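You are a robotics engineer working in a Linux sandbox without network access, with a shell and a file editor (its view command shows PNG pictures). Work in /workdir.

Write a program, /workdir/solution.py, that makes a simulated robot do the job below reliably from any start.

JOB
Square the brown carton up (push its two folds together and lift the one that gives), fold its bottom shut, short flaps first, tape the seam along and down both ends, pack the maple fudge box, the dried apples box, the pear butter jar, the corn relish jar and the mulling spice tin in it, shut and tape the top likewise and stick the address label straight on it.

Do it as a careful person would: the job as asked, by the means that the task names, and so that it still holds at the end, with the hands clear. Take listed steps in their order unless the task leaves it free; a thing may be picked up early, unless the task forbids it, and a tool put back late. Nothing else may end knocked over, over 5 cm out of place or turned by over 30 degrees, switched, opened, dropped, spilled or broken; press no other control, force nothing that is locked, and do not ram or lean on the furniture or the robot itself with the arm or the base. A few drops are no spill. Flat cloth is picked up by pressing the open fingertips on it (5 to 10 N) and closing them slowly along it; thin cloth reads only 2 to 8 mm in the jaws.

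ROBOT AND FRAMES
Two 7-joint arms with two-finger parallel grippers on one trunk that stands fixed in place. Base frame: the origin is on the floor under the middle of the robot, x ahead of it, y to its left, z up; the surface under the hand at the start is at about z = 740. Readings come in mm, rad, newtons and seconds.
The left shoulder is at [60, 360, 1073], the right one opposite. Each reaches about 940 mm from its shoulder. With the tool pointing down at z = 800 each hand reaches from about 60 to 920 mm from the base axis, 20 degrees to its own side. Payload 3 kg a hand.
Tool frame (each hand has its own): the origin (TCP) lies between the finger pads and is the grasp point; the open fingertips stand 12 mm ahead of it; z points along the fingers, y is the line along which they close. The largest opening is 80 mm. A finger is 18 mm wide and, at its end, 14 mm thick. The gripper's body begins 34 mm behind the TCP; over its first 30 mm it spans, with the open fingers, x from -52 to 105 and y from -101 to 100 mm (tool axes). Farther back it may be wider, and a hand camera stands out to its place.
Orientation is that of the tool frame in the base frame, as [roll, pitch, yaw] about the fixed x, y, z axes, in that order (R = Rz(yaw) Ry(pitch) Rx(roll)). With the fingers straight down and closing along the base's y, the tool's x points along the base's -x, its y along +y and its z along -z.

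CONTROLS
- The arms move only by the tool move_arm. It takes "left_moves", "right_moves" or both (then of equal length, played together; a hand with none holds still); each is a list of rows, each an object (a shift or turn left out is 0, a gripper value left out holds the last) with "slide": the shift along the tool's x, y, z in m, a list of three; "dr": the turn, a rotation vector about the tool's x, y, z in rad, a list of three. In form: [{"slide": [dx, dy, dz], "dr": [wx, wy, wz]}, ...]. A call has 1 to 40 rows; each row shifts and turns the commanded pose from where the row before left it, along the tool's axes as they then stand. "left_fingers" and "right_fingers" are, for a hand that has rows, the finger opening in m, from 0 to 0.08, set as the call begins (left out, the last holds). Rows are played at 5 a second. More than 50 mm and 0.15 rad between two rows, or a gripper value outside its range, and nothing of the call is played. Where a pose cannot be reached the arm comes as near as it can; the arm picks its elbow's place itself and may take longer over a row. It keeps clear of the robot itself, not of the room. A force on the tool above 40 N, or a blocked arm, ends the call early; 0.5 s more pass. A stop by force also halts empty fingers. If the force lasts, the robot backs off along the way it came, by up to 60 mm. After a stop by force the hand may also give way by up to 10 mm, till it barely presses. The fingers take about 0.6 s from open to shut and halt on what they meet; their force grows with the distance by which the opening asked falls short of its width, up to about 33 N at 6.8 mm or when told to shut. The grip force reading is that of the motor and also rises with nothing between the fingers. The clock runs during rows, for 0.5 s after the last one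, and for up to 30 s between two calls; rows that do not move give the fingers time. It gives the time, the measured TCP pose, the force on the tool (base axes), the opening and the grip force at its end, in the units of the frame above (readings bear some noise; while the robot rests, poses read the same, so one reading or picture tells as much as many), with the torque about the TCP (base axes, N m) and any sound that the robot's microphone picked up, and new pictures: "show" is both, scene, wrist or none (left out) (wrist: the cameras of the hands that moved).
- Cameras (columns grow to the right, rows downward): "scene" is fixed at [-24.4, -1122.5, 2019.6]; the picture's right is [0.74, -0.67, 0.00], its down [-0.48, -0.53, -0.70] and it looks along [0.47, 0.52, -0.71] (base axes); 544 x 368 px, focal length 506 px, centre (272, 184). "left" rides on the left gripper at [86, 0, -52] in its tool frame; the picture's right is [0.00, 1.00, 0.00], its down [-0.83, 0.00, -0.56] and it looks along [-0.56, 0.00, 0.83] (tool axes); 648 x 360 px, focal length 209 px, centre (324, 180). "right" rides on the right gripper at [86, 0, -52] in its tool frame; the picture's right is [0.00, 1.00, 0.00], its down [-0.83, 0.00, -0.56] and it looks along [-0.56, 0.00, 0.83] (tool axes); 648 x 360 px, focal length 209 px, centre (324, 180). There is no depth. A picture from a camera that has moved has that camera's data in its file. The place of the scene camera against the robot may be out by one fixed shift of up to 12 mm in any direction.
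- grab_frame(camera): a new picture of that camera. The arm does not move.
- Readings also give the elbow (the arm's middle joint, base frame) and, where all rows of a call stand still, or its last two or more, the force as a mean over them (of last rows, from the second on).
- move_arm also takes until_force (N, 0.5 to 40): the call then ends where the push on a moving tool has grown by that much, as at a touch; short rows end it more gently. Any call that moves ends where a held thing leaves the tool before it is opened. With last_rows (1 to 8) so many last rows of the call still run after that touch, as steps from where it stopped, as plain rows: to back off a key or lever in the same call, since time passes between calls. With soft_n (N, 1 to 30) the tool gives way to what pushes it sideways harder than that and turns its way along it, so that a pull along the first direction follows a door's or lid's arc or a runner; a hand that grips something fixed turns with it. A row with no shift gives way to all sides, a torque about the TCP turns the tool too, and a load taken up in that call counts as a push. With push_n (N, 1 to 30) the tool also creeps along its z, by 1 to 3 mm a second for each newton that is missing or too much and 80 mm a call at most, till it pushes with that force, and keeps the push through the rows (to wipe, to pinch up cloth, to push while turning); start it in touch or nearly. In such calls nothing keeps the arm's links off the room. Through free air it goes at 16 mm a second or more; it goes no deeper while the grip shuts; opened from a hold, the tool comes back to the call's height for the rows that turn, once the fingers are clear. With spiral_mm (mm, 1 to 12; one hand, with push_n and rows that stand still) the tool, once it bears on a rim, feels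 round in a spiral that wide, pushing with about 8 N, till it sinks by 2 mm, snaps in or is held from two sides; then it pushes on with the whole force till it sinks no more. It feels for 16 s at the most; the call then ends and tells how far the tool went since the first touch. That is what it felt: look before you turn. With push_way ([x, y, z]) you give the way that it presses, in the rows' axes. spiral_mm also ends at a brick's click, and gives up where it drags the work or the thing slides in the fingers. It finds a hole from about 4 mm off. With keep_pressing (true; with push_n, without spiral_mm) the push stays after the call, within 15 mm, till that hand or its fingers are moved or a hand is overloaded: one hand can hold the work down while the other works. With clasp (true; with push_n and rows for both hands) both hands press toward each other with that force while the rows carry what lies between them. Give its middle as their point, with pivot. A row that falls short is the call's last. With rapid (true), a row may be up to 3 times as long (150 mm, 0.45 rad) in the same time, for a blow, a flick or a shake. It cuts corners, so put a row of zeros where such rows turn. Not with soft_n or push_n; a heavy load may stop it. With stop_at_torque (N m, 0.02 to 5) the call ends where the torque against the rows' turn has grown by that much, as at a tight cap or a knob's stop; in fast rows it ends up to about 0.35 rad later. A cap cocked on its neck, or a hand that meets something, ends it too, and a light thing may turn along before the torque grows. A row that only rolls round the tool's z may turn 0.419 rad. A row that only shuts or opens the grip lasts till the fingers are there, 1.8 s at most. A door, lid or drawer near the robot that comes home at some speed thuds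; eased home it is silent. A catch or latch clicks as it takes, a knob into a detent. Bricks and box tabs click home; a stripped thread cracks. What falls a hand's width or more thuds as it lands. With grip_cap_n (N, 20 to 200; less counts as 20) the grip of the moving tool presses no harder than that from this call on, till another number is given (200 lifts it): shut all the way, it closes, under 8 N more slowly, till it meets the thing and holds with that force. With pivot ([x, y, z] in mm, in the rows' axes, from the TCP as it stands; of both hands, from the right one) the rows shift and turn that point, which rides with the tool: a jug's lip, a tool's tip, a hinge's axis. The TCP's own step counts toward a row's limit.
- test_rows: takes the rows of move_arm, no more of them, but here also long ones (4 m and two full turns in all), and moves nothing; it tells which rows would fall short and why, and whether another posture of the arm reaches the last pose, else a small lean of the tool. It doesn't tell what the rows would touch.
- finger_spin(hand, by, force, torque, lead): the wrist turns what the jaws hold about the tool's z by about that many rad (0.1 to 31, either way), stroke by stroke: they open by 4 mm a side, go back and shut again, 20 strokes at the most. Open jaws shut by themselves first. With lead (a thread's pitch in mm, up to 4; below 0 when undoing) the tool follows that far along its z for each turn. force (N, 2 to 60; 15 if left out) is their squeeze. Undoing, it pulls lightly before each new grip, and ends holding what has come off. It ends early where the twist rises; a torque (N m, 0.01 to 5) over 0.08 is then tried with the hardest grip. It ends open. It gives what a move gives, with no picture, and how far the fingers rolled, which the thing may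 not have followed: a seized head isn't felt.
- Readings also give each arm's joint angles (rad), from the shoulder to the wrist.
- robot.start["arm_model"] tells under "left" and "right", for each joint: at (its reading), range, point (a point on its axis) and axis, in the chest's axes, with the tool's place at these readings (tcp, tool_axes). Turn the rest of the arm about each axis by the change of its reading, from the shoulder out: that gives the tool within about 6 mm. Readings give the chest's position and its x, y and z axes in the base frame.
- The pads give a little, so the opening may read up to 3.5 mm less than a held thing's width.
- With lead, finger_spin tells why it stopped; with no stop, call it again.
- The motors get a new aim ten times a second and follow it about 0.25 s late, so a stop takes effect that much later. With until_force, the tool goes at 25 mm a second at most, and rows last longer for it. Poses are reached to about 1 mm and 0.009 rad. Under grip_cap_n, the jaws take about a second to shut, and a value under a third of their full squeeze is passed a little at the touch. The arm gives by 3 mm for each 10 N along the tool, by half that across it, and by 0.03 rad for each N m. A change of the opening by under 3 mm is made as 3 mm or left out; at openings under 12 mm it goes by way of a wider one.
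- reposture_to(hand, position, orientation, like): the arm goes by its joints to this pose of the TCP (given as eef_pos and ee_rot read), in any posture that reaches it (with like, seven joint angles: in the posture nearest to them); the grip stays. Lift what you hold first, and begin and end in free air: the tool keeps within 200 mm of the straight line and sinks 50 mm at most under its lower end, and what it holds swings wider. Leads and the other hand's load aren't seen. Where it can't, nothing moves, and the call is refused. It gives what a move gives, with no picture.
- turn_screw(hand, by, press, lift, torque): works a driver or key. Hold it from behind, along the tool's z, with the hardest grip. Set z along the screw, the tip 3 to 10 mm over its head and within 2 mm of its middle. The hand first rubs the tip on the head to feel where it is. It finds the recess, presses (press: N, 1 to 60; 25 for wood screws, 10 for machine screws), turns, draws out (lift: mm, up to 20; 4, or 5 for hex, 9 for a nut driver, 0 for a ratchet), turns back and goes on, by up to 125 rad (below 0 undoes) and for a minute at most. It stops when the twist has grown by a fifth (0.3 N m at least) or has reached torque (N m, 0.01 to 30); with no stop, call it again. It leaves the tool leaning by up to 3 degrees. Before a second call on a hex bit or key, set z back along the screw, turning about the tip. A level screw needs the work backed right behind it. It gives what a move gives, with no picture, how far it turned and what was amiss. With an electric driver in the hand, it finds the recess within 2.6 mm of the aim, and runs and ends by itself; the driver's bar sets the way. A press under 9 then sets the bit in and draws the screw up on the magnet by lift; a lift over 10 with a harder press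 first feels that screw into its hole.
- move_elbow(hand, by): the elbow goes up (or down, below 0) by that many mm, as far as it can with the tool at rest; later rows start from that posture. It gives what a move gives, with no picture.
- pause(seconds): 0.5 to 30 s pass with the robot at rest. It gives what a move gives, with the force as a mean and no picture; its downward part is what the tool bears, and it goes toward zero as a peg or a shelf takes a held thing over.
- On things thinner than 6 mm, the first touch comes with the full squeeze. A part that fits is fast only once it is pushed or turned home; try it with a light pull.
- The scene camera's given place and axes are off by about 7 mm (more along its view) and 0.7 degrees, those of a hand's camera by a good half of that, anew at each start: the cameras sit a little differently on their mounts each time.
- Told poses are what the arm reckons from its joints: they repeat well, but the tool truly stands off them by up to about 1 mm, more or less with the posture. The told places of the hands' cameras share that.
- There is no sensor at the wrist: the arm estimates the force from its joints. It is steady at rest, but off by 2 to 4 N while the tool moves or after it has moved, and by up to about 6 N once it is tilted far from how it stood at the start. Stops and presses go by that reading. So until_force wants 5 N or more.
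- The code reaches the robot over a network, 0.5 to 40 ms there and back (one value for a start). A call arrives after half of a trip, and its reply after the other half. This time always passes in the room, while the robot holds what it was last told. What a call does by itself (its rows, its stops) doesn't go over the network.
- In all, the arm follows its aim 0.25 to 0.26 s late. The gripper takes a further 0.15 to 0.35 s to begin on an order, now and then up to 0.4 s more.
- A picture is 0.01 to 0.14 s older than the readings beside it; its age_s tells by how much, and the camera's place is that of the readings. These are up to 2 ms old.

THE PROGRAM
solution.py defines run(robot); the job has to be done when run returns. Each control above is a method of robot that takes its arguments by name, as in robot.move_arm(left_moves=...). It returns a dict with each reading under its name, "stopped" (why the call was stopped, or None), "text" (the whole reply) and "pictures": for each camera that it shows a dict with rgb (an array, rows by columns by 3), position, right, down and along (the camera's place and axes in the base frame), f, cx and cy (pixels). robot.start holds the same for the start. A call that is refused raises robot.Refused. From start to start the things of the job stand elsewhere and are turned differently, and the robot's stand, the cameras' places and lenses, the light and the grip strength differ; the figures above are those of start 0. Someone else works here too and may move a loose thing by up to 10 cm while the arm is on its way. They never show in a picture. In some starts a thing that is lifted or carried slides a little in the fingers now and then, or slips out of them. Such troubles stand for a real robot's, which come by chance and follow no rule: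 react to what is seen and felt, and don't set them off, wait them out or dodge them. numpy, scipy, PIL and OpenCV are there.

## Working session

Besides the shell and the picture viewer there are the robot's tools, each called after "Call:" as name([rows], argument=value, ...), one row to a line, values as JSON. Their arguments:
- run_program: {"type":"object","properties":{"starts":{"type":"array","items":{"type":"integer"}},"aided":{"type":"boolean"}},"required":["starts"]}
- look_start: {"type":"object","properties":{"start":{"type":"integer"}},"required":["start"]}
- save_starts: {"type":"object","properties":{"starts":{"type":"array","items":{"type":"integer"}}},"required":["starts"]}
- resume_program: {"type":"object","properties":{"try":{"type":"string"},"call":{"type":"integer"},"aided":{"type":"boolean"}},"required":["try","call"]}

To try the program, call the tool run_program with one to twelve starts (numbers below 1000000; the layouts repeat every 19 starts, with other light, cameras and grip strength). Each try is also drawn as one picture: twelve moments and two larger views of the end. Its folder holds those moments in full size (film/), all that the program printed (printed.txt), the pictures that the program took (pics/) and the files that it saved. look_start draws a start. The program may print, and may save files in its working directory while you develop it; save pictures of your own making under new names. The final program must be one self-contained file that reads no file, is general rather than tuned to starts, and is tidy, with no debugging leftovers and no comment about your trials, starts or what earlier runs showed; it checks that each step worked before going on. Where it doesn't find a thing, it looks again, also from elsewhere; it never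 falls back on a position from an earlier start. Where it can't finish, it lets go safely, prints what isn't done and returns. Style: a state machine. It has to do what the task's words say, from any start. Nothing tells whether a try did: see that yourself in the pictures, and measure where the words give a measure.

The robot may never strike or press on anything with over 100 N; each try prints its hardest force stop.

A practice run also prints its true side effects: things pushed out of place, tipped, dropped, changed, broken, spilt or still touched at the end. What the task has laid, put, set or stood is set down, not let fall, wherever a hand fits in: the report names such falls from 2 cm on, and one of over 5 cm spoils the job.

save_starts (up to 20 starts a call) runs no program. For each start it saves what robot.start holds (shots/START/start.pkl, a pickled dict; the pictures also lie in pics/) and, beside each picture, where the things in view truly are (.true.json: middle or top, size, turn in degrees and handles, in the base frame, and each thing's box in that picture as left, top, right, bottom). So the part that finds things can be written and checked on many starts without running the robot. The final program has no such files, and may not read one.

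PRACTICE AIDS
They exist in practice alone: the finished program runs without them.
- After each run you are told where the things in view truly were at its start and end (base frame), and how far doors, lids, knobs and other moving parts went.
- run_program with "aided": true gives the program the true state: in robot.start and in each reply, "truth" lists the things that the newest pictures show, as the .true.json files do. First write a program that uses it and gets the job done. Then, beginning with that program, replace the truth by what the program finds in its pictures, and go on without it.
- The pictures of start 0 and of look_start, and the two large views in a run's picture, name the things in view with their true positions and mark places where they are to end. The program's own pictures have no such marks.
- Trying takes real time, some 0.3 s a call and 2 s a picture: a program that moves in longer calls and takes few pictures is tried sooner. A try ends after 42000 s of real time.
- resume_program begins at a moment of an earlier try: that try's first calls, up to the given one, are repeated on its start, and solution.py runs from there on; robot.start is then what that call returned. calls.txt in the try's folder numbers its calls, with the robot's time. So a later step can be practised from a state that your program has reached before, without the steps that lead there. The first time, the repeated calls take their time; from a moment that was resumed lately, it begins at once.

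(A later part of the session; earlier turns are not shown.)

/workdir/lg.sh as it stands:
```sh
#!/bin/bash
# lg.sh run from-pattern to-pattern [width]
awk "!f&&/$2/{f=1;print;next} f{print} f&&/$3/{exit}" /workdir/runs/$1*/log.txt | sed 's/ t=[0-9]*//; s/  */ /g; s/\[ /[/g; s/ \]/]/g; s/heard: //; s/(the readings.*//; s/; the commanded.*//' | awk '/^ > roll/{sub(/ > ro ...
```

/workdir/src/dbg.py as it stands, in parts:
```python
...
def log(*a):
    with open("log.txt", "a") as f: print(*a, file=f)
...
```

Call:
resume_program(try="069_start46", call=157, aided=true)

```text
start 46: the program ran to its end; ended at 732 s after 172 calls; force stops 0; side effects: parcel left top is still touched; parcel right top is still touched; maple fudge box was let fall 3 cm into its place; dried apples box was let fall 3 cm into its place; pear butter jar was let fall 3 cm into its place; corn relish jar was let fall 3 cm into its place; picture: runs/074_start46/film.png
truly, at the start (base frame, mm): brown carton middle [672.0, -370.0, 742.0], turned -81.0 degrees; maple fudge box middle [706.0, -142.0, 758.0], turned -126.0 degrees; brown carton inside top [623.0, -378.0, 818.0], turned -81.0 degrees; dried apples box middle [745.0, -26.0, 762.0], turned -31.0 degrees; pear butter jar middle [604.0, -150.0, 763.0], turned -89.0 degrees; corn relish jar middle [607.0, -72.0, 763.0], turned 130.0 degrees; mulling spice tin middle [659.0, 67.0, 760.0], turned 158.0 degrees; address label middle [861.0, -50.0, 815.0], turned -81.0 degrees; brown carton left bottom flap middle [579.0, -355.0, 748.0], turned to 0.0 degrees (shut 90.0, open 0.0); brown carton front bottom flap middle [579.0, -385.0, 742.0], turned to 0.0 degrees (shut 90.0, open 0.0); brown carton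 back bottom flap middle [603.0, -533.0, 751.0], turned to 0.0 degrees (shut 90.0, open 0.0); brown carton left wall middle [667.0, -340.0, 748.0], turned to 2.0 degrees (shut 90.0, open 0.0); brown carton back wall middle [696.0, -518.0, 751.0], turned to 178.0 degrees (shut 90.0, open 0.0); brown carton left top flap middle [756.0, -326.0, 748.0], turned to 0.0 degrees (shut 90.0, open 0.0); brown carton front top flap middle [765.0, -355.0, 742.0], turned to 0.0 degrees (shut 90.0, open 0.0); brown carton back top flap middle [788.0, -503.0, 751.0], turned to 0.0 degrees (shut 90.0, open 0.0)
truly, at the end (base frame, mm): brown carton middle [615.0, -172.0, 797.0], turned 163.0 degrees; maple fudge box middle [680.0, -138.0, 765.0], turned -17.0 degrees; brown carton inside top [638.0, -99.0, 748.0], turned 163.0 degrees; dried apples box middle [574.0, -107.0, 769.0], turned 162.0 degrees; pear butter jar middle [698.0, -85.0, 771.0], turned -66.0 degrees; corn relish jar middle [584.0, -57.0, 771.0], turned -26.0 degrees; mulling spice tin middle [639.0, -79.0, 765.0], turned -177.0 degrees; address label middle [861.0, -50.0, 815.0], turned -81.0 degrees; brown carton left top flap middle [712.0, -123.0, 878.0], turned to 42.0 degrees (shut 90.0, open 0.0); brown carton right top flap middle [556.0, -72.0, 879.0], turned to 39.0 degrees (shut 90.0, open 0.0); brown carton left wall middle [736.0, -129.0, 797.0], turned to 87.4 degrees (shut 90.0, open 0.0); brown carton right wall middle [533.0, -66.0, 797.0], turned to 87.4 degrees (shut 90.0, open 0.0); brown carton front top flap middle [603.0, -207.0, 861.0], turned to -77.6 degrees (shut 90.0, open 0.0); brown carton back top flap middle [666.0, 12.0, 861.0], turned to -77.5 degrees (shut 90.0, open 0.0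); brown carton back wall middle [654.0, -23.0, 797.0], turned to 92.6 degrees (shut 90.0, open 0.0); brown carton left bottom flap middle [700.0, -120.0, 745.0], turned to 89.7 degrees (shut 90.0, open 0.0)
truly, parts that move: brown carton left bottom flap turns from 90 (shut) to 0 (open) degrees: 0 at the start, 0 to 90 on the way, 89.7 at the end; brown carton front bottom flap turns from 90 (shut) to 0 (open) degrees: 0 at the start, 0 to 90.3 on the way, 90 at the end; brown carton back bottom flap turns from 90 (shut) to 0 (open) degrees: 0 at the start, 0 to 90.3 on the way, 90 at the end; brown carton left wall turns from 90 (shut) to 0 (open) degrees: 2 at the start, 2 to 87.4 on the way, 87.4 at the end; brown carton back wall turns from 90 (shut) to 0 (open) degrees: 178 at the start, 92.6 to 178 on the way, 92.6 at the end; brown carton left top flap turns from 90 (shut) to 0 (open) degrees: 0 at the start, 0 to 42 on the way, 42 at the end; brown carton front top flap turns from 90 (shut) to 0 (open) degrees: 0 at the start, -151.9 to 0.2 on the way, -77.6 at the end; brown carton back top flap turns from 90 (shut) to 0 (open) degrees: 0 at the start, -151.4 to 1.6 on the way, -77.5 at the end
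top short: a move was cut short: out of reach
ended #329 t=732
```

```bash
cd /workdir; cat > rl.sh <<'E'
#!/bin/bash
# rl.sh run : the roller's log in short
grep -h -B1 '> roll\|tape_shown' runs/$1*/log.txt | grep -v '^--' | sed 's/.*heard: \([a-z, ]*\).*/{\1}/; s/^  #.*//; s/^ >#.*//; s/> roll//; s/push//; s/  */ /g; s/\[ /[/; s/\. / /g; s/\.\]/]/; s/ \]/]/' | tr -d '\n' | sed 's/ > tape_shown\([^]]*\]\)/\nSHOWN\1\n/g'; echo
E
chmod +x rl.sh; ./rl.sh 074; grep '^==' runs/074*/log.txt | tr '\n' ' '
```

```text
 [-140 -52 -22] 3.4 -5.1 [-130 -52 -22] 2.2 -5.3 [-126 -52 -22] -0.3 1.2 [-123 -52 -22] 0.4 -0.1 [-120 -52 -22] 0.6 0.1 [-117 -52 -22] 3.4 -0.5{rip} [-111 -52 -22] 6.4 -0.5 [-107 -52 -22] 7.0 -0.4{rip} [-107 -8 -22] 5.7 -0.3 [-107 2 -22] 6.0 0.6{rip} [-107 5 -22] 4.6 2.8 [-107 8 -22] 2.5 0.8 [-107 14 -18] 1.5 -0.1 [-102 16 -10] 0.3 0.4 [-102 13 -10] -0.3 -0.1 [-102 10 -10] 1.1 3.4 [-98 8.4 -10] 0.9 6.3 [-88 7.8 -10] 1.1 6.7{rip} [-60 7.3 -10] 1.3 8.8{rip} [-30 7.3 -10] 1.4 8.2{rip} [-5 7.2 -10] 1.2 8.8{rip} [17 7.3 -5] 1.4 8.1{rip, rip} [37 7.2 0] 0.9 8.9{rip} [62 7.3 8] 1.7 8.1{rip} [82 7.2 14] 2.0 10.2{rip} [97 7.6 20] 1.7 9.1 [124 -8 86] -1.4 0.2{rip} [120 -8 86] -3.5 -0.6 [118.4 -12 86] -5.8 0.9{rip} [117.7 -22 86] -5.4 0.9{rip} [116.9 -38 86] -4.6 -0.6 [115.9 -56 86] -5.4 0.0 [111.9 -56 52] -2.5 -0.7 [111.9 -56 44] -0.8 -1.2{snap} [113.4 -56 39] -1.2 -1.4
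SHOWN [100 100 100]

== tape #157 t=0 == stow_gun #199 t=441 == check_tape #208 t=467 == flip #215 t=484 == fold_out #232 t=527 == pack #241 t=551 == pack #257 t=586 == pack #273 t=618 == pack #289 t=650 == pack #305 t=683 == pack #321 t=715 == top_short #321 t=715 
```

```bash
cd /workdir; ./lg.sh 074 '== top_short' 'ZZZ' 330; grep -A3 -B3 'short by' runs/074*/log.txt | tail -1 | cut -c1-400; grep 'short by' runs/074*/log.txt | cut -c130-500
```

```text
== top_short #321
 #322 L[539 48 985] e[-0.4 0.6 0.] F[-0.6 -2.8 1.] w80.0 R[728 -251 985] e[0.1 0.3 0.] F[-0.1 1.9 0.3] w80.0 
 >#324 see_carton [634.1 -100.7] 164.5 sk93 [-77 0 -77 0] true [-3.7 77.1 57.] yaw+1 tilt90 ft-77 kt-77 kw92 lw87 rb89 rw87 sc0.52 3.2s
 #325 L[500 -64 972] e[0.8 -0.6 0.1] F[-1.4 -0.1 -0.5] w50.0 R[766 -138 975] e[0.1 -0.4 0.4] F[-0.1 0.9 -0.6] w50.0 
 >#327 see_carton [634.5 -100.3] 164.8 sk93 [-77 0 -77 0] true [-2.9 77.6 57.] yaw+0 tilt90 ft-77 kt-77 kw92 lb89 lw87 rb89 rw87 sc0.55 2.5s
 #328 L[506 -65 917] e[0.8 -0.2 0.4] F[-1. -1. 0.2] w50.0 R[761 -135 920] e[-0.1 -0.1 0.4] F[-1.3 -0.6 -0.8] w50.0 
 #329 L[550 -78 900] e[-13.4 2.8 51.] F[-4.1 -1.7 2.6] w50.0 R[715 -122 899] e[11.3 -3.4 50.5] F[3.4 -0.1 2.] w50.0 left hand out of reach, approached as far as the arm can: row 11 (row 11: the arm would meet the other arm; short by 4.0 mm and 0.0 rad)
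 (24 s)

   (24 s)
0.0 left hand out of reach, approached as far as the arm can: row 11 (row 11: the arm would meet the other arm; short by 4.0 mm and 0.0 rad)
```

View /workdir/runs/074_start46/film.png

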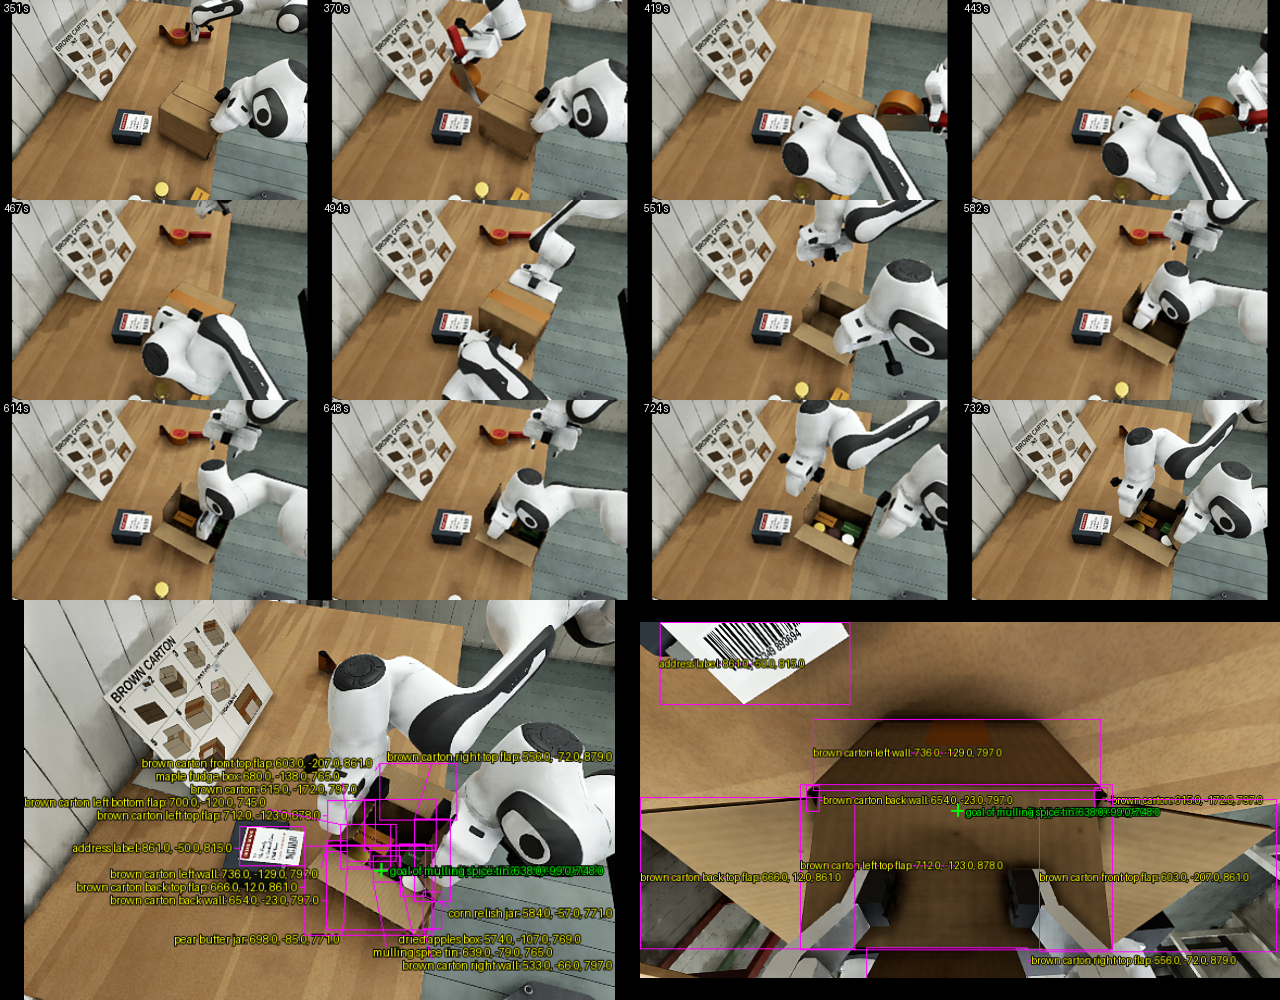

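```bash
cd /workdir; ls; wc -l src/*.py; cat mk.sh; ls runs | tail -10
```

```text
base0.py
dev.py
e0.py
e1.py
e2.py
e3.py
e4.py
e5.py
e6.py
ex.py
fake.py
h_chop.py
h_deep.py
h_skew.py
lay.py
lg.sh
log.txt
mk.sh
off.py
offline.py
old
pics
plan_test.py
rl.sh
runs
rv.py
shots
solution.py
src
start0
strip.py
sub.py
t_goods.py
t_survey.py
t_tape.py
v
vis.py
vw.py
   161 src/10_geom.py
   322 src/30_vision.py
   312 src/40_things.py
   176 src/45_body.py
   216 src/50_plan.py
   438 src/60_skills.py
   575 src/70_job.py
   103 src/dbg.py
  2303 total
#!/bin/bash
# mk.sh [stop states, comma separated | -] [checkpoint file | -] [extra file]
cd /workdir; cat src/[0-9]*.py src/dbg.py > solution.py
[ -n "$1" ] && [ "$1" != "-" ] && echo "STOP_AT = '$1'.split(',')" >> solution.py
if [ -n "$2" ] && [ "$2" != "-" ]; then f=$(ls $2 | head -1); n=$(basename $f | cut -d_ -f2); echo "CHECKPOINT = ($n, '$(base64 -w0 $f)')" >> solution.py; echo "resume $(basename $(dirname $f)) call $n"; fi
[ -n "$3" ] && cat $3 >> solution.py
python3 -c "import ast;ast.parse(open('solution.py').read())"
067_start42
067_start46
067_start48
068_start46
069_start46
070_start46
071_start46
072_start46
073_start46
074_start46
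```

```bash
cd /workdir; cat src/70_job.py
```

```text
# ---------------------------------------------------------------- the job

ENDS = {LEFT: NEAR_END, RIGHT: FAR_END}
SIDES = {LEFT: LEFT_SIDE, RIGHT: RIGHT_SIDE}
STEPS = ("square the carton up", "fold the bottom shut", "tape the bottom", "pack the goods",
         "fold the top shut", "tape the top", "stick the label on")
PATIENCE = 5
LABEL_Y = -28.0


def nip(frame, along, height, pitch=40.0):
    """The pose with the fingertips at the edge of a sheet that runs along the x of a frame."""
    s, c = sin_cos(pitch)
    return tips_at(frame.at(along, 0, height), axes(frame.R[:, 0] * c - EZ * s, frame.R[:, 1]))


def clasp(frame, height, rolled, dip, gap):
    """The poses of two hands whose fingertips are a gap away from the long walls."""
    across = frame.R[:, 1]
    reach = HALF_WIDE + BOARD + gap + 9 * abs(sin_cos(dip)[0])
    return {hand: tips_at(frame.at(0, side * reach, height),
                          turn(across, -rolled) @ down(yaw_of(-side * across), 90 - dip))
            for hand, side in ((LEFT, -1), (RIGHT, 1))}


class Job(Skills):
    """The state machine: each state does one step, checks it and gives the name of the next."""

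    def __init__(self, robot):
        super().__init__(robot)
        self.state = self.resume = "survey"
        self.troubles = collections.Counter()
        self.visits = collections.Counter()
        self.done = set()
        self.shots, self.tools = [], []

    def step(self):
        """Runs one state. After a mishap the job goes on at the state that resume names."""
        state = self.state
        self.visits[state] += 1
        if state != "recover":
            self.resume = state
        try:
            require(self.visits[state] <= 30, "the step does not come to an end")
            self.state = getattr(self, state)()
        except (Trouble, self.body.robot.Refused) as trouble:
            print("%s: %s" % (state.replace("_", " "), trouble))
            self.troubles[state] += 1
            self.state = "recover" if self.troubles[state] <= PATIENCE else "give_up"

    def recover(self):
        """Gets the hands free and looks where everything is now, from other places if it has to."""
        self.let_go()
        if self.layout:
            self.look_round([STATIONS[(k - self.troubles["recover"]) % len(STATIONS)] for k in range(3)])
        return self.resume

    def give_up(self):
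        with contextlib.suppress(Trouble, self.body.robot.Refused):
            self.let_go()
        return "report"

    def report(self):
        missing = [step for step in STEPS if step not in self.done]
        print("Not done: " + "; ".join(missing) if missing else "The parcel is done.")

    # ---- making room

    def survey(self):
        """Looks at the table, from one more place each time, and plans where the work is done."""
        seen = len(self.shots) // 2
        for station in STATIONS[seen:max(3, seen + 1)]:
            self.shots += self.visit(station)
            self.tools += [(self.body.pose(hand), self.body.width(hand)) for hand in HANDS]
        require(self.eyes.calibrate(self.shots, self.tools), "the cameras do not see the finger pads")
        views = [self.eyes.develop(shot) for shot in self.shots]
        front, left = find_table_edges(views)
        area = front, 950, -500, left
        label, flat = find_label(views, area), find_flat_carton(views, area)
        gun = find_gun(views, (front, 950, -900, -300))
        require(label and flat and gun, "the label, the carton or the tape gun is not in sight")
        taken, goods = feeder_solids(label) + gun_solids(gun), the_goods()
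        for good in goods:
            _, good.frame = find_good(views, good.shape, area, taken)
            require(good.frame, "the %s is not in sight" % good.name)
            taken += good.solids()
        self.layout = Layout(self.body, (front, left), label, gun, flat, goods)
        self.shots = []
        return "clear"

    def clear(self):
        """Moves one good out of the way, till all stand where they can be packed from."""
        goods = [good for good in self.layout.goods if not self.layout.is_ready(good)]
        if not goods:
            return "drag"
        self.make_ready(sorted(goods, key=lambda good: -good.frame.p[1]))
        return "clear"

    def drag(self):
        """Draws the flat carton to where its near flaps stand out over the table's edge."""
        layout, body = self.layout, self.body

        def palm(frame, height):
            return tips_at(frame.at(110, 0, height), down(frame.yaw + 90))

        self.stand_by(LEFT)
        self.travel({RIGHT: palm(layout.flat, 160)}, fingers={RIGHT: 80})
        self.see_lying(self.eyes.look(RIGHT), [self.opened], 110)
        off = layout.flat_site.inv() @ layout.flat
        if abs(off.p[0]) < 12 and abs(off.p[1]) < 5 and abs(off.yaw) < 3:
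            return "square" if self.opened < 14 else "stand"
        body.go(RIGHT, palm(layout.flat, 70 + self.opened))
        if self.see_lying(self.eyes.look(RIGHT), [self.opened], 110):
            require(body.go(RIGHT, palm(layout.flat, 22), step=10, until_force=20), "the fingers met something")
            body.go(RIGHT, palm(layout.flat, 5), step=4)
            path = drag_path(layout.flat, layout.flat_site, layout.obstacles())
            body.go(RIGHT, *(palm(frame, 5) for frame in path), step=12, swing=3)
            layout.flat = layout.flat_site
            body.go(RIGHT, palm(layout.flat, 50), step=15)
        return "drag"

    # ---- squaring up

    def at_fold(self, hand, x, height, tilt=0.0):
        """The pose with the fingertips against a fold of the lying carton."""
        flat = self.layout.flat
        return tips_at(flat.at(x, 0, height), down(flat.yaw + (180 if hand == RIGHT else 0), tilt), edge=-9)

    def lifting_fold(self, opened, inward=0.0):
        """The pose that has the right fold raised by an angle."""
        s, c = sin_cos(opened)
        radius = np.interp(opened, (80, 100), (150, 140))
        lower = np.interp(opened, (80, 100), (7, -3))
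        return self.at_fold(RIGHT, HALF_LONG - inward + radius * c + BOARD * s, radius * s - lower)

    def square(self):
        """Pushes the two folds together and lifts the right one, which gives."""
        body = self.body

        def push(keys, **options):
            return body.follow({LEFT: [self.at_fold(LEFT, *left) for left, _ in keys],
                                RIGHT: [self.at_fold(RIGHT, *right) for _, right in keys]}, **options)

        def arc(angles):
            tilts = [min(28, angle / 2) for angle in angles]
            inward = np.interp(angles, (18, 30, 45), (12, 7, 5))
            body.follow({LEFT: [self.at_fold(LEFT, -110, 1 + 9 * tilt / 28, tilt) for tilt in tilts],
                         RIGHT: [self.lifting_fold(*key) for key in zip(angles, inward)]}, step=12, swing=4)

        self.resume = "clear"
        self.travel({LEFT: self.at_fold(LEFT, -122, 70), RIGHT: self.at_fold(RIGHT, 272, 70)},
                    fingers=dict.fromkeys(HANDS, 60))
        if not self.see_lying(self.eyes.look(*HANDS), [self.opened], 110):
            return "drag"
        require(push([((-122, 70), (272, 70)), ((-120, 6), (270, 6))], step=10, until_force=12),
                "the fingers met something beside the carton")
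        push([((-112, 3, -1), (260, 2, 2)), ((-108, -2, -1), (254, 2, 2)), ((-108, -2, -1), (224, 2, 2))], step=2)
        require(body.force(RIGHT) @ self.layout.flat.R[:, 0] > 12, "the folds are not between the hands")
        push([((-108, 0.3 * tilt - 2, tilt), (224, height, -tilt)) for height, tilt in
              ((2, 0), (6, 0), (10, 1), (15, 2), (20, 3), (25, 4), (30, 6), (40, 9))], step=2, swing=1)
        arc(np.arange(21, 76, 3))
        arc(np.arange(72, 23, -3))
        push([((-125, 12, 10), (262, 58, 0)), ((-135, 140, 0), (280, 140, 0))], step=15)
        self.see_lying(self.eyes.look(*HANDS), np.arange(2, 50, 6))
        require(self.opened > 14, "the carton has not opened")
        return "stand"

    def stand(self):
        """Holds the carton by a flap, bends it past square so that it stays open, and stands it up."""
        layout, body = self.layout, self.body

        def pinch(inside):
            flat = layout.flat
            return Pose(flat.at(35, inside - LONG_HINGE - FLAP, 2), axes(flat.R[:, 1], -flat.R[:, 0]))

        self.resume = "clear"
        self.travel({LEFT: self.at_fold(LEFT, -135, 160), RIGHT: self.at_fold(RIGHT, 280, 140)})
        body.go(LEFT, pinch(-60).raised(900), pinch(-45), opening=28)
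        body.settle(LEFT)
        self.see_lying(self.eyes.look(*HANDS), self.opened + np.array([-4, 0, 4]))
        require(pinch(10 + TIP).p[0] < layout.front - 2, "the flap does not stand out over the table's edge")
        require(body.go(LEFT, pinch(-25), pinch(10), step=8, until_force=10), "the fingers met the flap's edge")
        require(2 < body.grip(LEFT, 0) < 6, "the flap is not in the jaws")
        outward = layout.flat.R[:, 0]
        first = self.lifting_fold(self.opened).moved(outward * 15)
        body.go(RIGHT, first.moved(outward * 15 + EZ * 60), first, step=20, opening=60)
        angles = [*np.arange(self.opened, 135, 5), *np.arange(135, 64, -5)]
        body.go(RIGHT, *map(self.lifting_fold, angles), step=15)
        body.go(RIGHT, body.aim[RIGHT].moved(outward * 50), body.aim[RIGHT].moved(outward * 130 + EZ * 80))
        self.see_lying(self.eyes.look(RIGHT), np.arange(45, 100, 6))
        require(self.opened > 60, "the carton does not stay open")
        self.stand_by(RIGHT)

        grip, hinge = body.aim[LEFT], -outward
        body.shift(LEFT, EZ * 80, step=12)
        body.go(LEFT, *(Pose(grip.p + shift, turn(hinge, angle) @ grip.R)
                        for shift, angle in (((16, 30, 208), 45), ((36, 50, 288), 90))), step=15, swing=4)
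        site = level(*layout.work_site.p, FIRST_YAW)

        def hanging(height, lean):
            return Pose(site.at(-17, 74, height), turn(site.R[:, 0], lean) @ down(FIRST_YAW + 178))

        body.go(LEFT, hanging(285, 3), step=15, swing=5)
        require(body.width(LEFT) > 2, "the carton has slipped out")
        self.carton, self.resume = Carton(site, self.opened), "bottom_short"
        body.go(LEFT, hanging(258, 3), hanging(251, 0), step=4, until_force=8)
        body.grip(LEFT, 30)
        body.go(LEFT, hanging(330, 0))
        return "bottom_short"

    # ---- shutting

    def bottom_short(self):
        """Pushes both short flaps down at once, which also brings the carton square."""
        carton, body = self.carton, self.body

        def pushing(inside, height, tilt=55):
            return {hand: tips_at(carton.on_flap(end, 0, height, face=0) + heading(carton.inward(end)) * inside,
                                  down(carton.inward(end), tilt), inset=8) for hand, end in ENDS.items()}

        self.watch(skews=range(-4, 5))
        if not self.approach(pushing(-60, 110, 20), dict.fromkeys(HANDS, 40)):
            return "bottom_short"
        body.together([pushing(-60, 110, 20), pushing(-40, 55)], step=20)
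        body.together([pushing(*key) for key in ((-10, 55), (10, 53), (22, 46), (24, 30), (24, 15), (24, 0))], step=8)
        body.together([pushing(24, 30), pushing(-30, 70), pushing(-60, 130, 20)], step=20)
        carton.skew, carton.upper = 88, [0, 55, 0, 55]
        self.watch(dict.fromkeys(ENDS.values(), (0, 90)), range(-2, 3))
        require(min(carton.upper[end] for end in ENDS.values()) > 40, "a short flap has not stayed down")
        require(abs(carton.skew - 90) < 8, "the carton is not square")
        self.done.add("square the carton up")
        return "turn"

    def turn(self):
        """Turns the carton so that its seam points at the robot."""
        if within(self.carton.frame, self.layout.work_site, 14, 5):
            return "long_flaps"
        self.carry_by_flap(RIGHT_SIDE, self.layout.work_site)
        return "turn"

    def long_flaps(self):
        """Folds the long flaps over the short ones, and leaves the left hand on them."""
        carton, body = self.carton, self.body

        def over_short_flaps(height):
            return self.on_top(LEFT_SIDE, 0, -42, height)

        def right_flap(keys):
            return [self.on_flap(RIGHT_SIDE, *key, -28, 9 if key[0] > -40 else None) for key in keys]

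        def left_flap(keys):
            return [self.on_flap(LEFT_SIDE, *key, 20) for key in keys]

        def hook(angle, radius):
            finger = carton.frame.R[:, 1] * (40 + np.clip(angle / 3, 0, 4))
            return tips_at(carton.on_flap(LEFT_SIDE, angle, radius, 62) + finger,
                           down(carton.inward(NEAR_END), 28), edge=9)

        if not self.approach({LEFT: over_short_flaps(110), RIGHT: right_flap([(-50, 170, 40)])[0]},
                             {LEFT: 80, RIGHT: 70}):
            return "long_flaps"
        if carton.upper[RIGHT_SIDE] < -15:
            keys = [(-95, 120, 55), (-98, 58, 60), (-75, 56, 62), (-50, 58, 68), (-25, 54, 74), (0, 62, 78)]
        else:
            keys = [(-30, 100, 65), (-22, 72, 78), (0, 68, 78)]
        keys += [(15, 62, 78), (30, 57, 78), (45, 53, 78), (62, 49, 82), (78, 45, 86), (94, 42, 89)]
        body.go(RIGHT, *right_flap(keys[:2]), step=30)
        if carton.upper[LEFT_SIDE] < 20:
            body.go(LEFT, over_short_flaps(110), over_short_flaps(55), step=30)
            body.go(LEFT, over_short_flaps(-7), step=8)
        body.go(RIGHT, *right_flap(keys[2:]), step=6)
        body.go(LEFT, over_short_flaps(120), step=20)
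        if carton.upper[LEFT_SIDE] < -15:
            body.go(LEFT, *left_flap([(-40, 170, 20), (-95, 120, 50), (-98, 58, 55)]), step=30)
            body.go(LEFT, *left_flap([(angle, 56, 55) for angle in (-75, -50, -25, 0, 25)] + [(50, 52, 55)]), step=8)
            body.go(LEFT, *left_flap([(0, 80, 50), (-10, 130, 30)]), step=30)
        body.go(LEFT, hook(-8, 125), hook(-20, 66), step=30)
        body.go(LEFT, *(hook(*key) for key in ((0, 64), (20, 60), (45, 52), (70, 44), (92, 40))), step=6)
        across = carton.frame.R[:, 1]
        body.go(RIGHT, *(body.aim[RIGHT].moved(EZ * 8 + across * out) for out in (3, 73)), step=30)
        body.shift(LEFT, EZ * -7, step=4)
        carton.upper = list(SHUT)
        if not within(carton.frame, self.layout.work_site, 25, 8):
            body.shift(RIGHT, across * 100)
            self.draw_along(LEFT, self.layout.work_site)
        body.travel({RIGHT: self.watch_pose(RIGHT)}, TABLE + carton.top + 100, fingers={RIGHT: 80})
        self.see_carton(self.eyes.look(*HANDS), dict.fromkeys(SIDES.values(), (-30, 93)))
        require(min(carton.upper) > 60, "a long flap is not down")
        carton.upper = list(SHUT)
        self.done.add("fold the %s shut" % carton.upper_end)
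        self.stand_by(RIGHT)
        return "fetch_gun"

    # ---- taping

    def fetch_gun(self):
        """Lifts the tape gun, after towing it nearer if it lies out of reach."""
        self.resume = "long_flaps"
        self.look_at_gun()
        if not self.hand_reaches(self.layout.gun @ GUN_GRIP):
            self.tow_gun(self.gun_place())
        elif self.lift_gun():
            return "tape"
        return "fetch_gun"

    def tape(self):
        """Runs the tape up the far end, along the seam and down the near end, and cuts it."""
        carton, body = self.carton, self.body
        seam, across, _ = carton.frame.R.T
        self.resume = "long_flaps"
        body.go(RIGHT, GUN_READY @ self.gun_grip, step=15, swing=4)
        self.swing_gun(self.roller_pose(-150, -48, -22).moved(across * 130))
        self.roll((-140, -52, -22), step=20)
        self.roll((-130, -52, -22))

        far = self.bear_on((-126, -52), -22, (1, 0), SIDE_GIVE)
        for inside in (9, 13, 17, 21):
            self.roll((far + inside, -52, -22))
            if self.roller_push((1, 0)) > 6.5:
                break
        self.roll((far + inside, -8, -22))
        height = self.climb(far + inside, range(2, 46, 3), -22, 0.5 * self.roller_push((1, 0)))
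        self.roll((far + inside, height + 6, -18))
        height = self.climb(far + 18, range(height + 8, height + 24, 4), -10, 3)
        top = self.bear_on((far + 18, height - 3), -10, (0, -1), END_GIVE)
        top = self.roll_pressing([(far + 22, -10), (far + 32, -10), (far + 60, -10)], (0, -1), top)
        slid = top - ROLLER_RADIUS
        self.gun_grip = self.gun_grip.moved(-EX * slid)
        far += 0.37 * slid
        top = self.roll_pressing([(far + 90, -10), (far + 115, -10)], (0, -1), ROLLER_RADIUS)

        body.shift(LEFT, EZ * 35 + seam * 20, step=8)
        body.settle(LEFT)
        body.shift(LEFT, seam * 20 - across * 140, opening=20)
        body.go(LEFT, *(self.on_top(LEFT_SIDE, 30, *key, 55) for key in ((-110, 40), (-62, 12))), step=30)
        body.go(LEFT, self.on_top(LEFT_SIDE, 30, -62, -9, 55), step=4)

        near = far + 2 * (HALF_LONG + BOARD + ROLLER_RADIUS)
        stretch = [(near - 100, -5), (near - 80, 0), (near - 55, 8), (near - 35, 14), (near - 20, 20)]
        top = self.roll_pressing(stretch, (0, -1), top)
        self.roll((near - 6, top - 3, 30), (near + 5, 2, 45), (near + 7, -6, 65), (near + 7, -8, 86))
        near = self.bear_on((near + 3, -8), 86, (-1, 0), END_GIVE)
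        near = self.roll_pressing([(-12, 86), (-22, 86), (-38, 86), (-56, 86)], (-1, 0), near)
        self.roll((near - 6, -56, 52))
        for lean in (44, 39, 35, 31, 27):
            self.roll((near - 6 + (44 - lean) * 0.3, -56, lean), swing=2)
            if body.heard("snap"):
                return "stow_gun"
        raise Trouble("the tape has not been cut")

    def stow_gun(self):
        """Brings the tape gun back to its place."""
        layout = self.layout
        if self.gun_grip:
            self.return_gun()
        self.look_at_gun()
        if within(layout.gun, layout.gun_home, 20, 6):
            self.gun_stowed = True
            return "check_tape"
        if within(layout.gun, layout.gun_home, 150, 40) or not self.hand_reaches(layout.gun @ GUN_GRIP):
            self.tow_gun(layout.gun_home)
        else:
            self.lift_gun()
        return "stow_gun"

    def check_tape(self):
        """Takes the hand off the flaps, and looks whether the tape covers the seam and reaches down both ends."""
        carton, step = self.carton, "tape the " + self.carton.upper_end
        self.body.go(LEFT, self.body.aim[LEFT].ahead(-30), step=8)
        self.stand_by(*HANDS)
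        seam, *ends = carton.tape_shown(self.watch())
        self.visits[step] += 1
        if seam > 0.85 and min(ends) > 0.6:
            self.done.add(step)
        elif self.visits[step] < 3:
            print("A stretch of tape is missing.")
            return "long_flaps"
        return "label" if carton.lower == SHUT else "flip"

    # ---- packing

    def flip(self):
        """Takes the carton between the fingertips of both hands and rolls it over."""
        carton, body = self.carton, self.body
        low, dip, squeeze = 104.0, 16.0, -4.0
        high = carton.top - BOARD / 2 - low
        if not self.approach(clasp(carton.frame, 250, 0, 55, 70), dict.fromkeys(HANDS, 80)):
            return "flip"
        start, goal = carton.frame, self.layout.work_site
        body.together([clasp(start, 190, 0, 35, 45), clasp(start, low + 30, 0, dip + 4, 20),
                       clasp(start, low, 0, dip, 12)], step=15)
        body.settle(*HANDS)
        body.together([clasp(start, low, 0, dip, squeeze)], step=4)
        body.together([clasp(start, low + 40, 0, dip, squeeze)], step=6)
        body.together([clasp(start.toward(goal, min(1, rolled / 60)),
                             np.interp(rolled, (0, 40, 100, 180), (low + 40, 190, 180, high + 40)),
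                             rolled, np.interp(rolled, (0, 90), (dip, -dip)), squeeze)
                       for rolled in range(10, 181, 10)], step=12, swing=4)
        body.together([clasp(goal, high, 180, -dip, squeeze)], step=6)
        body.together([clasp(goal, high, 180, -dip, 10)], step=4)
        carton.frame, carton.skew, carton.upper, carton.lower = goal, 180 - carton.skew, list(STRAIGHT), SHUT
        self.resume = "fold_out"
        body.together([clasp(goal, 150, 180, -25, 50), clasp(goal, 300, 180, -55, 110)])
        self.stand_by(*HANDS)
        self.watch(skews=range(-2, 3))
        return "fold_out"

    def fold_out(self):
        """Bends the long flaps outward, so that a hand fits into the carton."""
        carton, body = self.carton, self.body

        def spreading(angle, radius):
            edge = np.interp(angle, (-100, -50), (-9, 9))
            return {hand: tips_at(carton.on_flap(side, angle, radius, face=-1), down(carton.inward(side), 15), edge)
                    for hand, side in SIDES.items()}

        if not self.approach(spreading(6, 115), dict.fromkeys(HANDS, 60)):
            return "fold_out"
        body.together([spreading(6, 115), spreading(8, 60)], step=15)
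        body.together([spreading(*key) for key in ((0, 60), (-20, 58), (-45, 55), (-70, 52), (-90, 50),
                                                   (-105, 48), (-120, 46), (-135, 45), (-155, 45))], step=6)
        body.together([spreading(*key) for key in ((-120, 50), (-90, 55), (-60, 70), (-50, 130))], step=10)
        carton.upper = [-78, 0, -78, 0]
        self.watch(dict.fromkeys(SIDES.values(), (-110, 10)))
        require(max(carton.upper[side] for side in SIDES.values()) < -62, "a long flap has not stayed out")
        return "pack"

    def pack(self):
        """Puts the next good into the carton."""
        carton, body = self.carton, self.body
        good = next((good for good in self.layout.goods if not good.packed), None)
        if good is None:
            self.done.add("pack the goods")
            return "top_short"
        if not within(carton.frame, self.layout.work_site, 25, 8):
            self.carry_by_flap(FAR_END, self.layout.work_site)
            return "pack"
        grasp = self.layout.packing_grasp(good, self.carton_room())
        if grasp is None:
            self.make_ready([good])
            return "pack"
        self.travel({RIGHT: self.beside()}, fingers={RIGHT: 80})
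        if not self.take(LEFT, good, grasp):
            return "pack"
        x, y, pitch = SLOTS[good.name]
        facing = FAR_END if x > 0 else NEAR_END
        lowest = 82 + abs(pitch) / 4
        entry = carton.on_flap(LEFT_SIDE, carton.upper[LEFT_SIDE], FLAP)[2] - TABLE + 12 + good.shape.height

        def carried(x, y, height):
            pose = grasp_pose(good, carton.frame @ Pose((x, y, 0)), grasp._replace(yaw=carton.inward(facing)))
            return pose.raised(TABLE + height)

        def over_slot(height):
            outward = np.interp(height, (lowest, lowest + 14), (0, 6)) if y < 0 else 0
            return carried(x, y - outward, height)

        from_x, from_y, _ = carton.frame.inv() @ good.frame.p
        body.shift(LEFT, EZ * 25, step=8)
        body.travel({LEFT: carried((from_x + x) / 2 if from_y < -150 else from_x, min(from_y, -150), entry)},
                    TABLE + entry, step=30)
        body.go(LEFT, carried(x, -135, entry), over_slot(entry), step=30)
        require(self.see_carton(self.eyes.look(*HANDS, hidden=self.load(LEFT))), "the carton has been moved")
        body.go(LEFT, over_slot(entry), step=20)
        body.settle(LEFT)
        require(body.go(LEFT, over_slot(lowest + 26), step=5, until_force=8), "the %s does not go in" % good.name)
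        body.go(LEFT, over_slot(lowest + 14), over_slot(lowest), step=3, until_force=15)
        self.release(LEFT, 4)
        good.packed = True
        body.go(LEFT, body.aim[LEFT].raised(TABLE + 125), step=10)
        body.go(LEFT, body.aim[LEFT].raised(self.free_height))
        return "pack"

    def top_short(self):
        """Folds the short flaps down from above, so far that they stay low."""
        carton, body = self.carton, self.body

        def pushing(angle, radius):
            return {LEFT: self.on_flap(NEAR_END, angle, radius, 12),
                    RIGHT: self.on_flap(FAR_END, angle, radius, np.interp(angle, (-15, 20), (-4, 4)))}

        self.watch(dict.fromkeys(SIDES.values(), (-110, -40)))
        if not self.approach(pushing(-10, 115), dict.fromkeys(HANDS, 50)):
            return "top_short"
        body.together([pushing(-10, 115), pushing(-14, 60)], step=15)
        body.together([pushing(*key) for key in ((0, 58), (20, 56), (45, 50), (70, 42), (90, 34),
                                                 (105, 30), (120, 30))], step=6)
        body.together([pushing(*key) for key in ((90, 28), (40, 40), (-10, 80), (-15, 130))], step=15)
        carton.upper[FAR_END] = carton.upper[NEAR_END] = 55
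        self.watch(dict.fromkeys(ENDS.values(), (0, 90)))
        require(min(carton.upper[end] for end in ENDS.values()) > 35, "a short flap has not stayed down")
        return "long_flaps"

    # ---- the label

    def label(self):
        """Peels the label off its feeder and lays it on the carton, along the seam."""
        layout, carton, body = self.layout, self.carton, self.body
        lane = [part for key in ((-8, LABEL_HIGH + 18), (11, LABEL_HIGH))
                for part in hand_solids(20, nip(layout.label, *key))]
        if clearance(lane, self.carton_room()) < 10:
            return "shift_carton"
        self.travel({LEFT: nip(layout.label, -50, LABEL_HIGH + 90, 45), RIGHT: self.beside()},
                    fingers={LEFT: 80, RIGHT: 80})
        if not self.see_label(self.eyes.look(*HANDS)):
            return "label"
        sheet = layout.label.moved(EZ * LABEL_HIGH)
        body.go(LEFT, nip(sheet, -20, 45), step=20, opening=20)
        body.go(LEFT, nip(sheet, -8, 18), nip(sheet, 11, 0), step=5)
        body.grip(LEFT, 0)
        peeled = [nip(sheet, 23 + run - (11 + run) / 2, (11 + run) * 0.866) for run in (30, 60, 95)]
        body.go(LEFT, *peeled, nip(sheet, 40, 130), step=4)
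        self.see_carton(self.eyes.look(RIGHT))
        place = carton.frame @ level(LABEL_LONG / 2, LABEL_Y, carton.top, 180)
        body.go(LEFT, nip(sheet, 40, 160), nip(place, 42, 120), step=20, swing=4)
        body.settle(LEFT)
        body.go(LEFT, *(nip(place, *key) for key in ((42, 70), (38, 60), (28, 45), (20, 28), (15, 18))), step=4)
        body.grip(LEFT, 8)
        self.resume = "wipe"
        body.go(LEFT, nip(place, -10, 20), step=4)
        body.go(LEFT, nip(place, -40, 60), step=8)
        body.go(LEFT, self.on_top(NEAR_END, 70, LABEL_Y, 70, 30))
        return "wipe"

    def shift_carton(self):
        """Draws the shut carton out of the way of the hand that takes the label."""
        carton, body, layout = self.carton, self.body, self.layout
        lane = hand_solids(20, nip(layout.label, -8, LABEL_HIGH + 18))
        sites = [level(layout.front + 110, y, TABLE, 180) for y in range(-100, -400, -15)]
        self.stand_by(LEFT)
        if self.approach({RIGHT: self.on_top(NEAR_END, 0, 0, 70)}, {RIGHT: 80}):
            body.go(RIGHT, self.on_top(NEAR_END, 0, 0, 8), step=20)
            body.go(RIGHT, self.on_top(NEAR_END, 0, 0, -6), step=4)
            self.draw_along(RIGHT, max(sites, key=lambda site: clearance(lane, carton.solids(site), 35.0)))
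            body.shift(RIGHT, EZ * 65, step=15)
            self.watch()
        return "label"

    def wipe(self):
        """Holds the carton, presses the label down from its middle to both ends, and checks how it lies."""
        carton, body = self.carton, self.body

        def finger(x, height):
            return self.on_top(NEAR_END, x, LABEL_Y, height, 30)

        def holding(height):
            return self.on_top(RIGHT_SIDE, 0, 66, height, 65)

        body.travel({LEFT: finger(0, 30), RIGHT: holding(15)}, TABLE + carton.top + 80, fingers={LEFT: 0, RIGHT: 60})
        body.go(RIGHT, holding(-6), step=4)
        for opening in (0, 26, 48):
            body.grip(LEFT, opening)
            for end in (-1, 1):
                body.go(LEFT, finger(0, 8), finger(0, -3), finger(end * 60, -3), step=5)
                body.go(LEFT, finger(end * 60, 14), finger(0, 14), step=20)
        body.together([{LEFT: finger(0, 80), RIGHT: holding(60)}], step=15)
        sheet = carton.find_label(self.watch())
        self.resume = "label"
        require(sheet, "the label is not on the carton")
        if abs(sheet.yaw) > 5:
            print("The label is %.0f degrees askew." % abs(sheet.yaw))
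        self.done.add("stick the label on")
        return "finish"

    def finish(self):
        self.stand_by(*HANDS)
        return "report"


def run(robot):
    job = Job(robot)
    while job.state:
        job.step()
```

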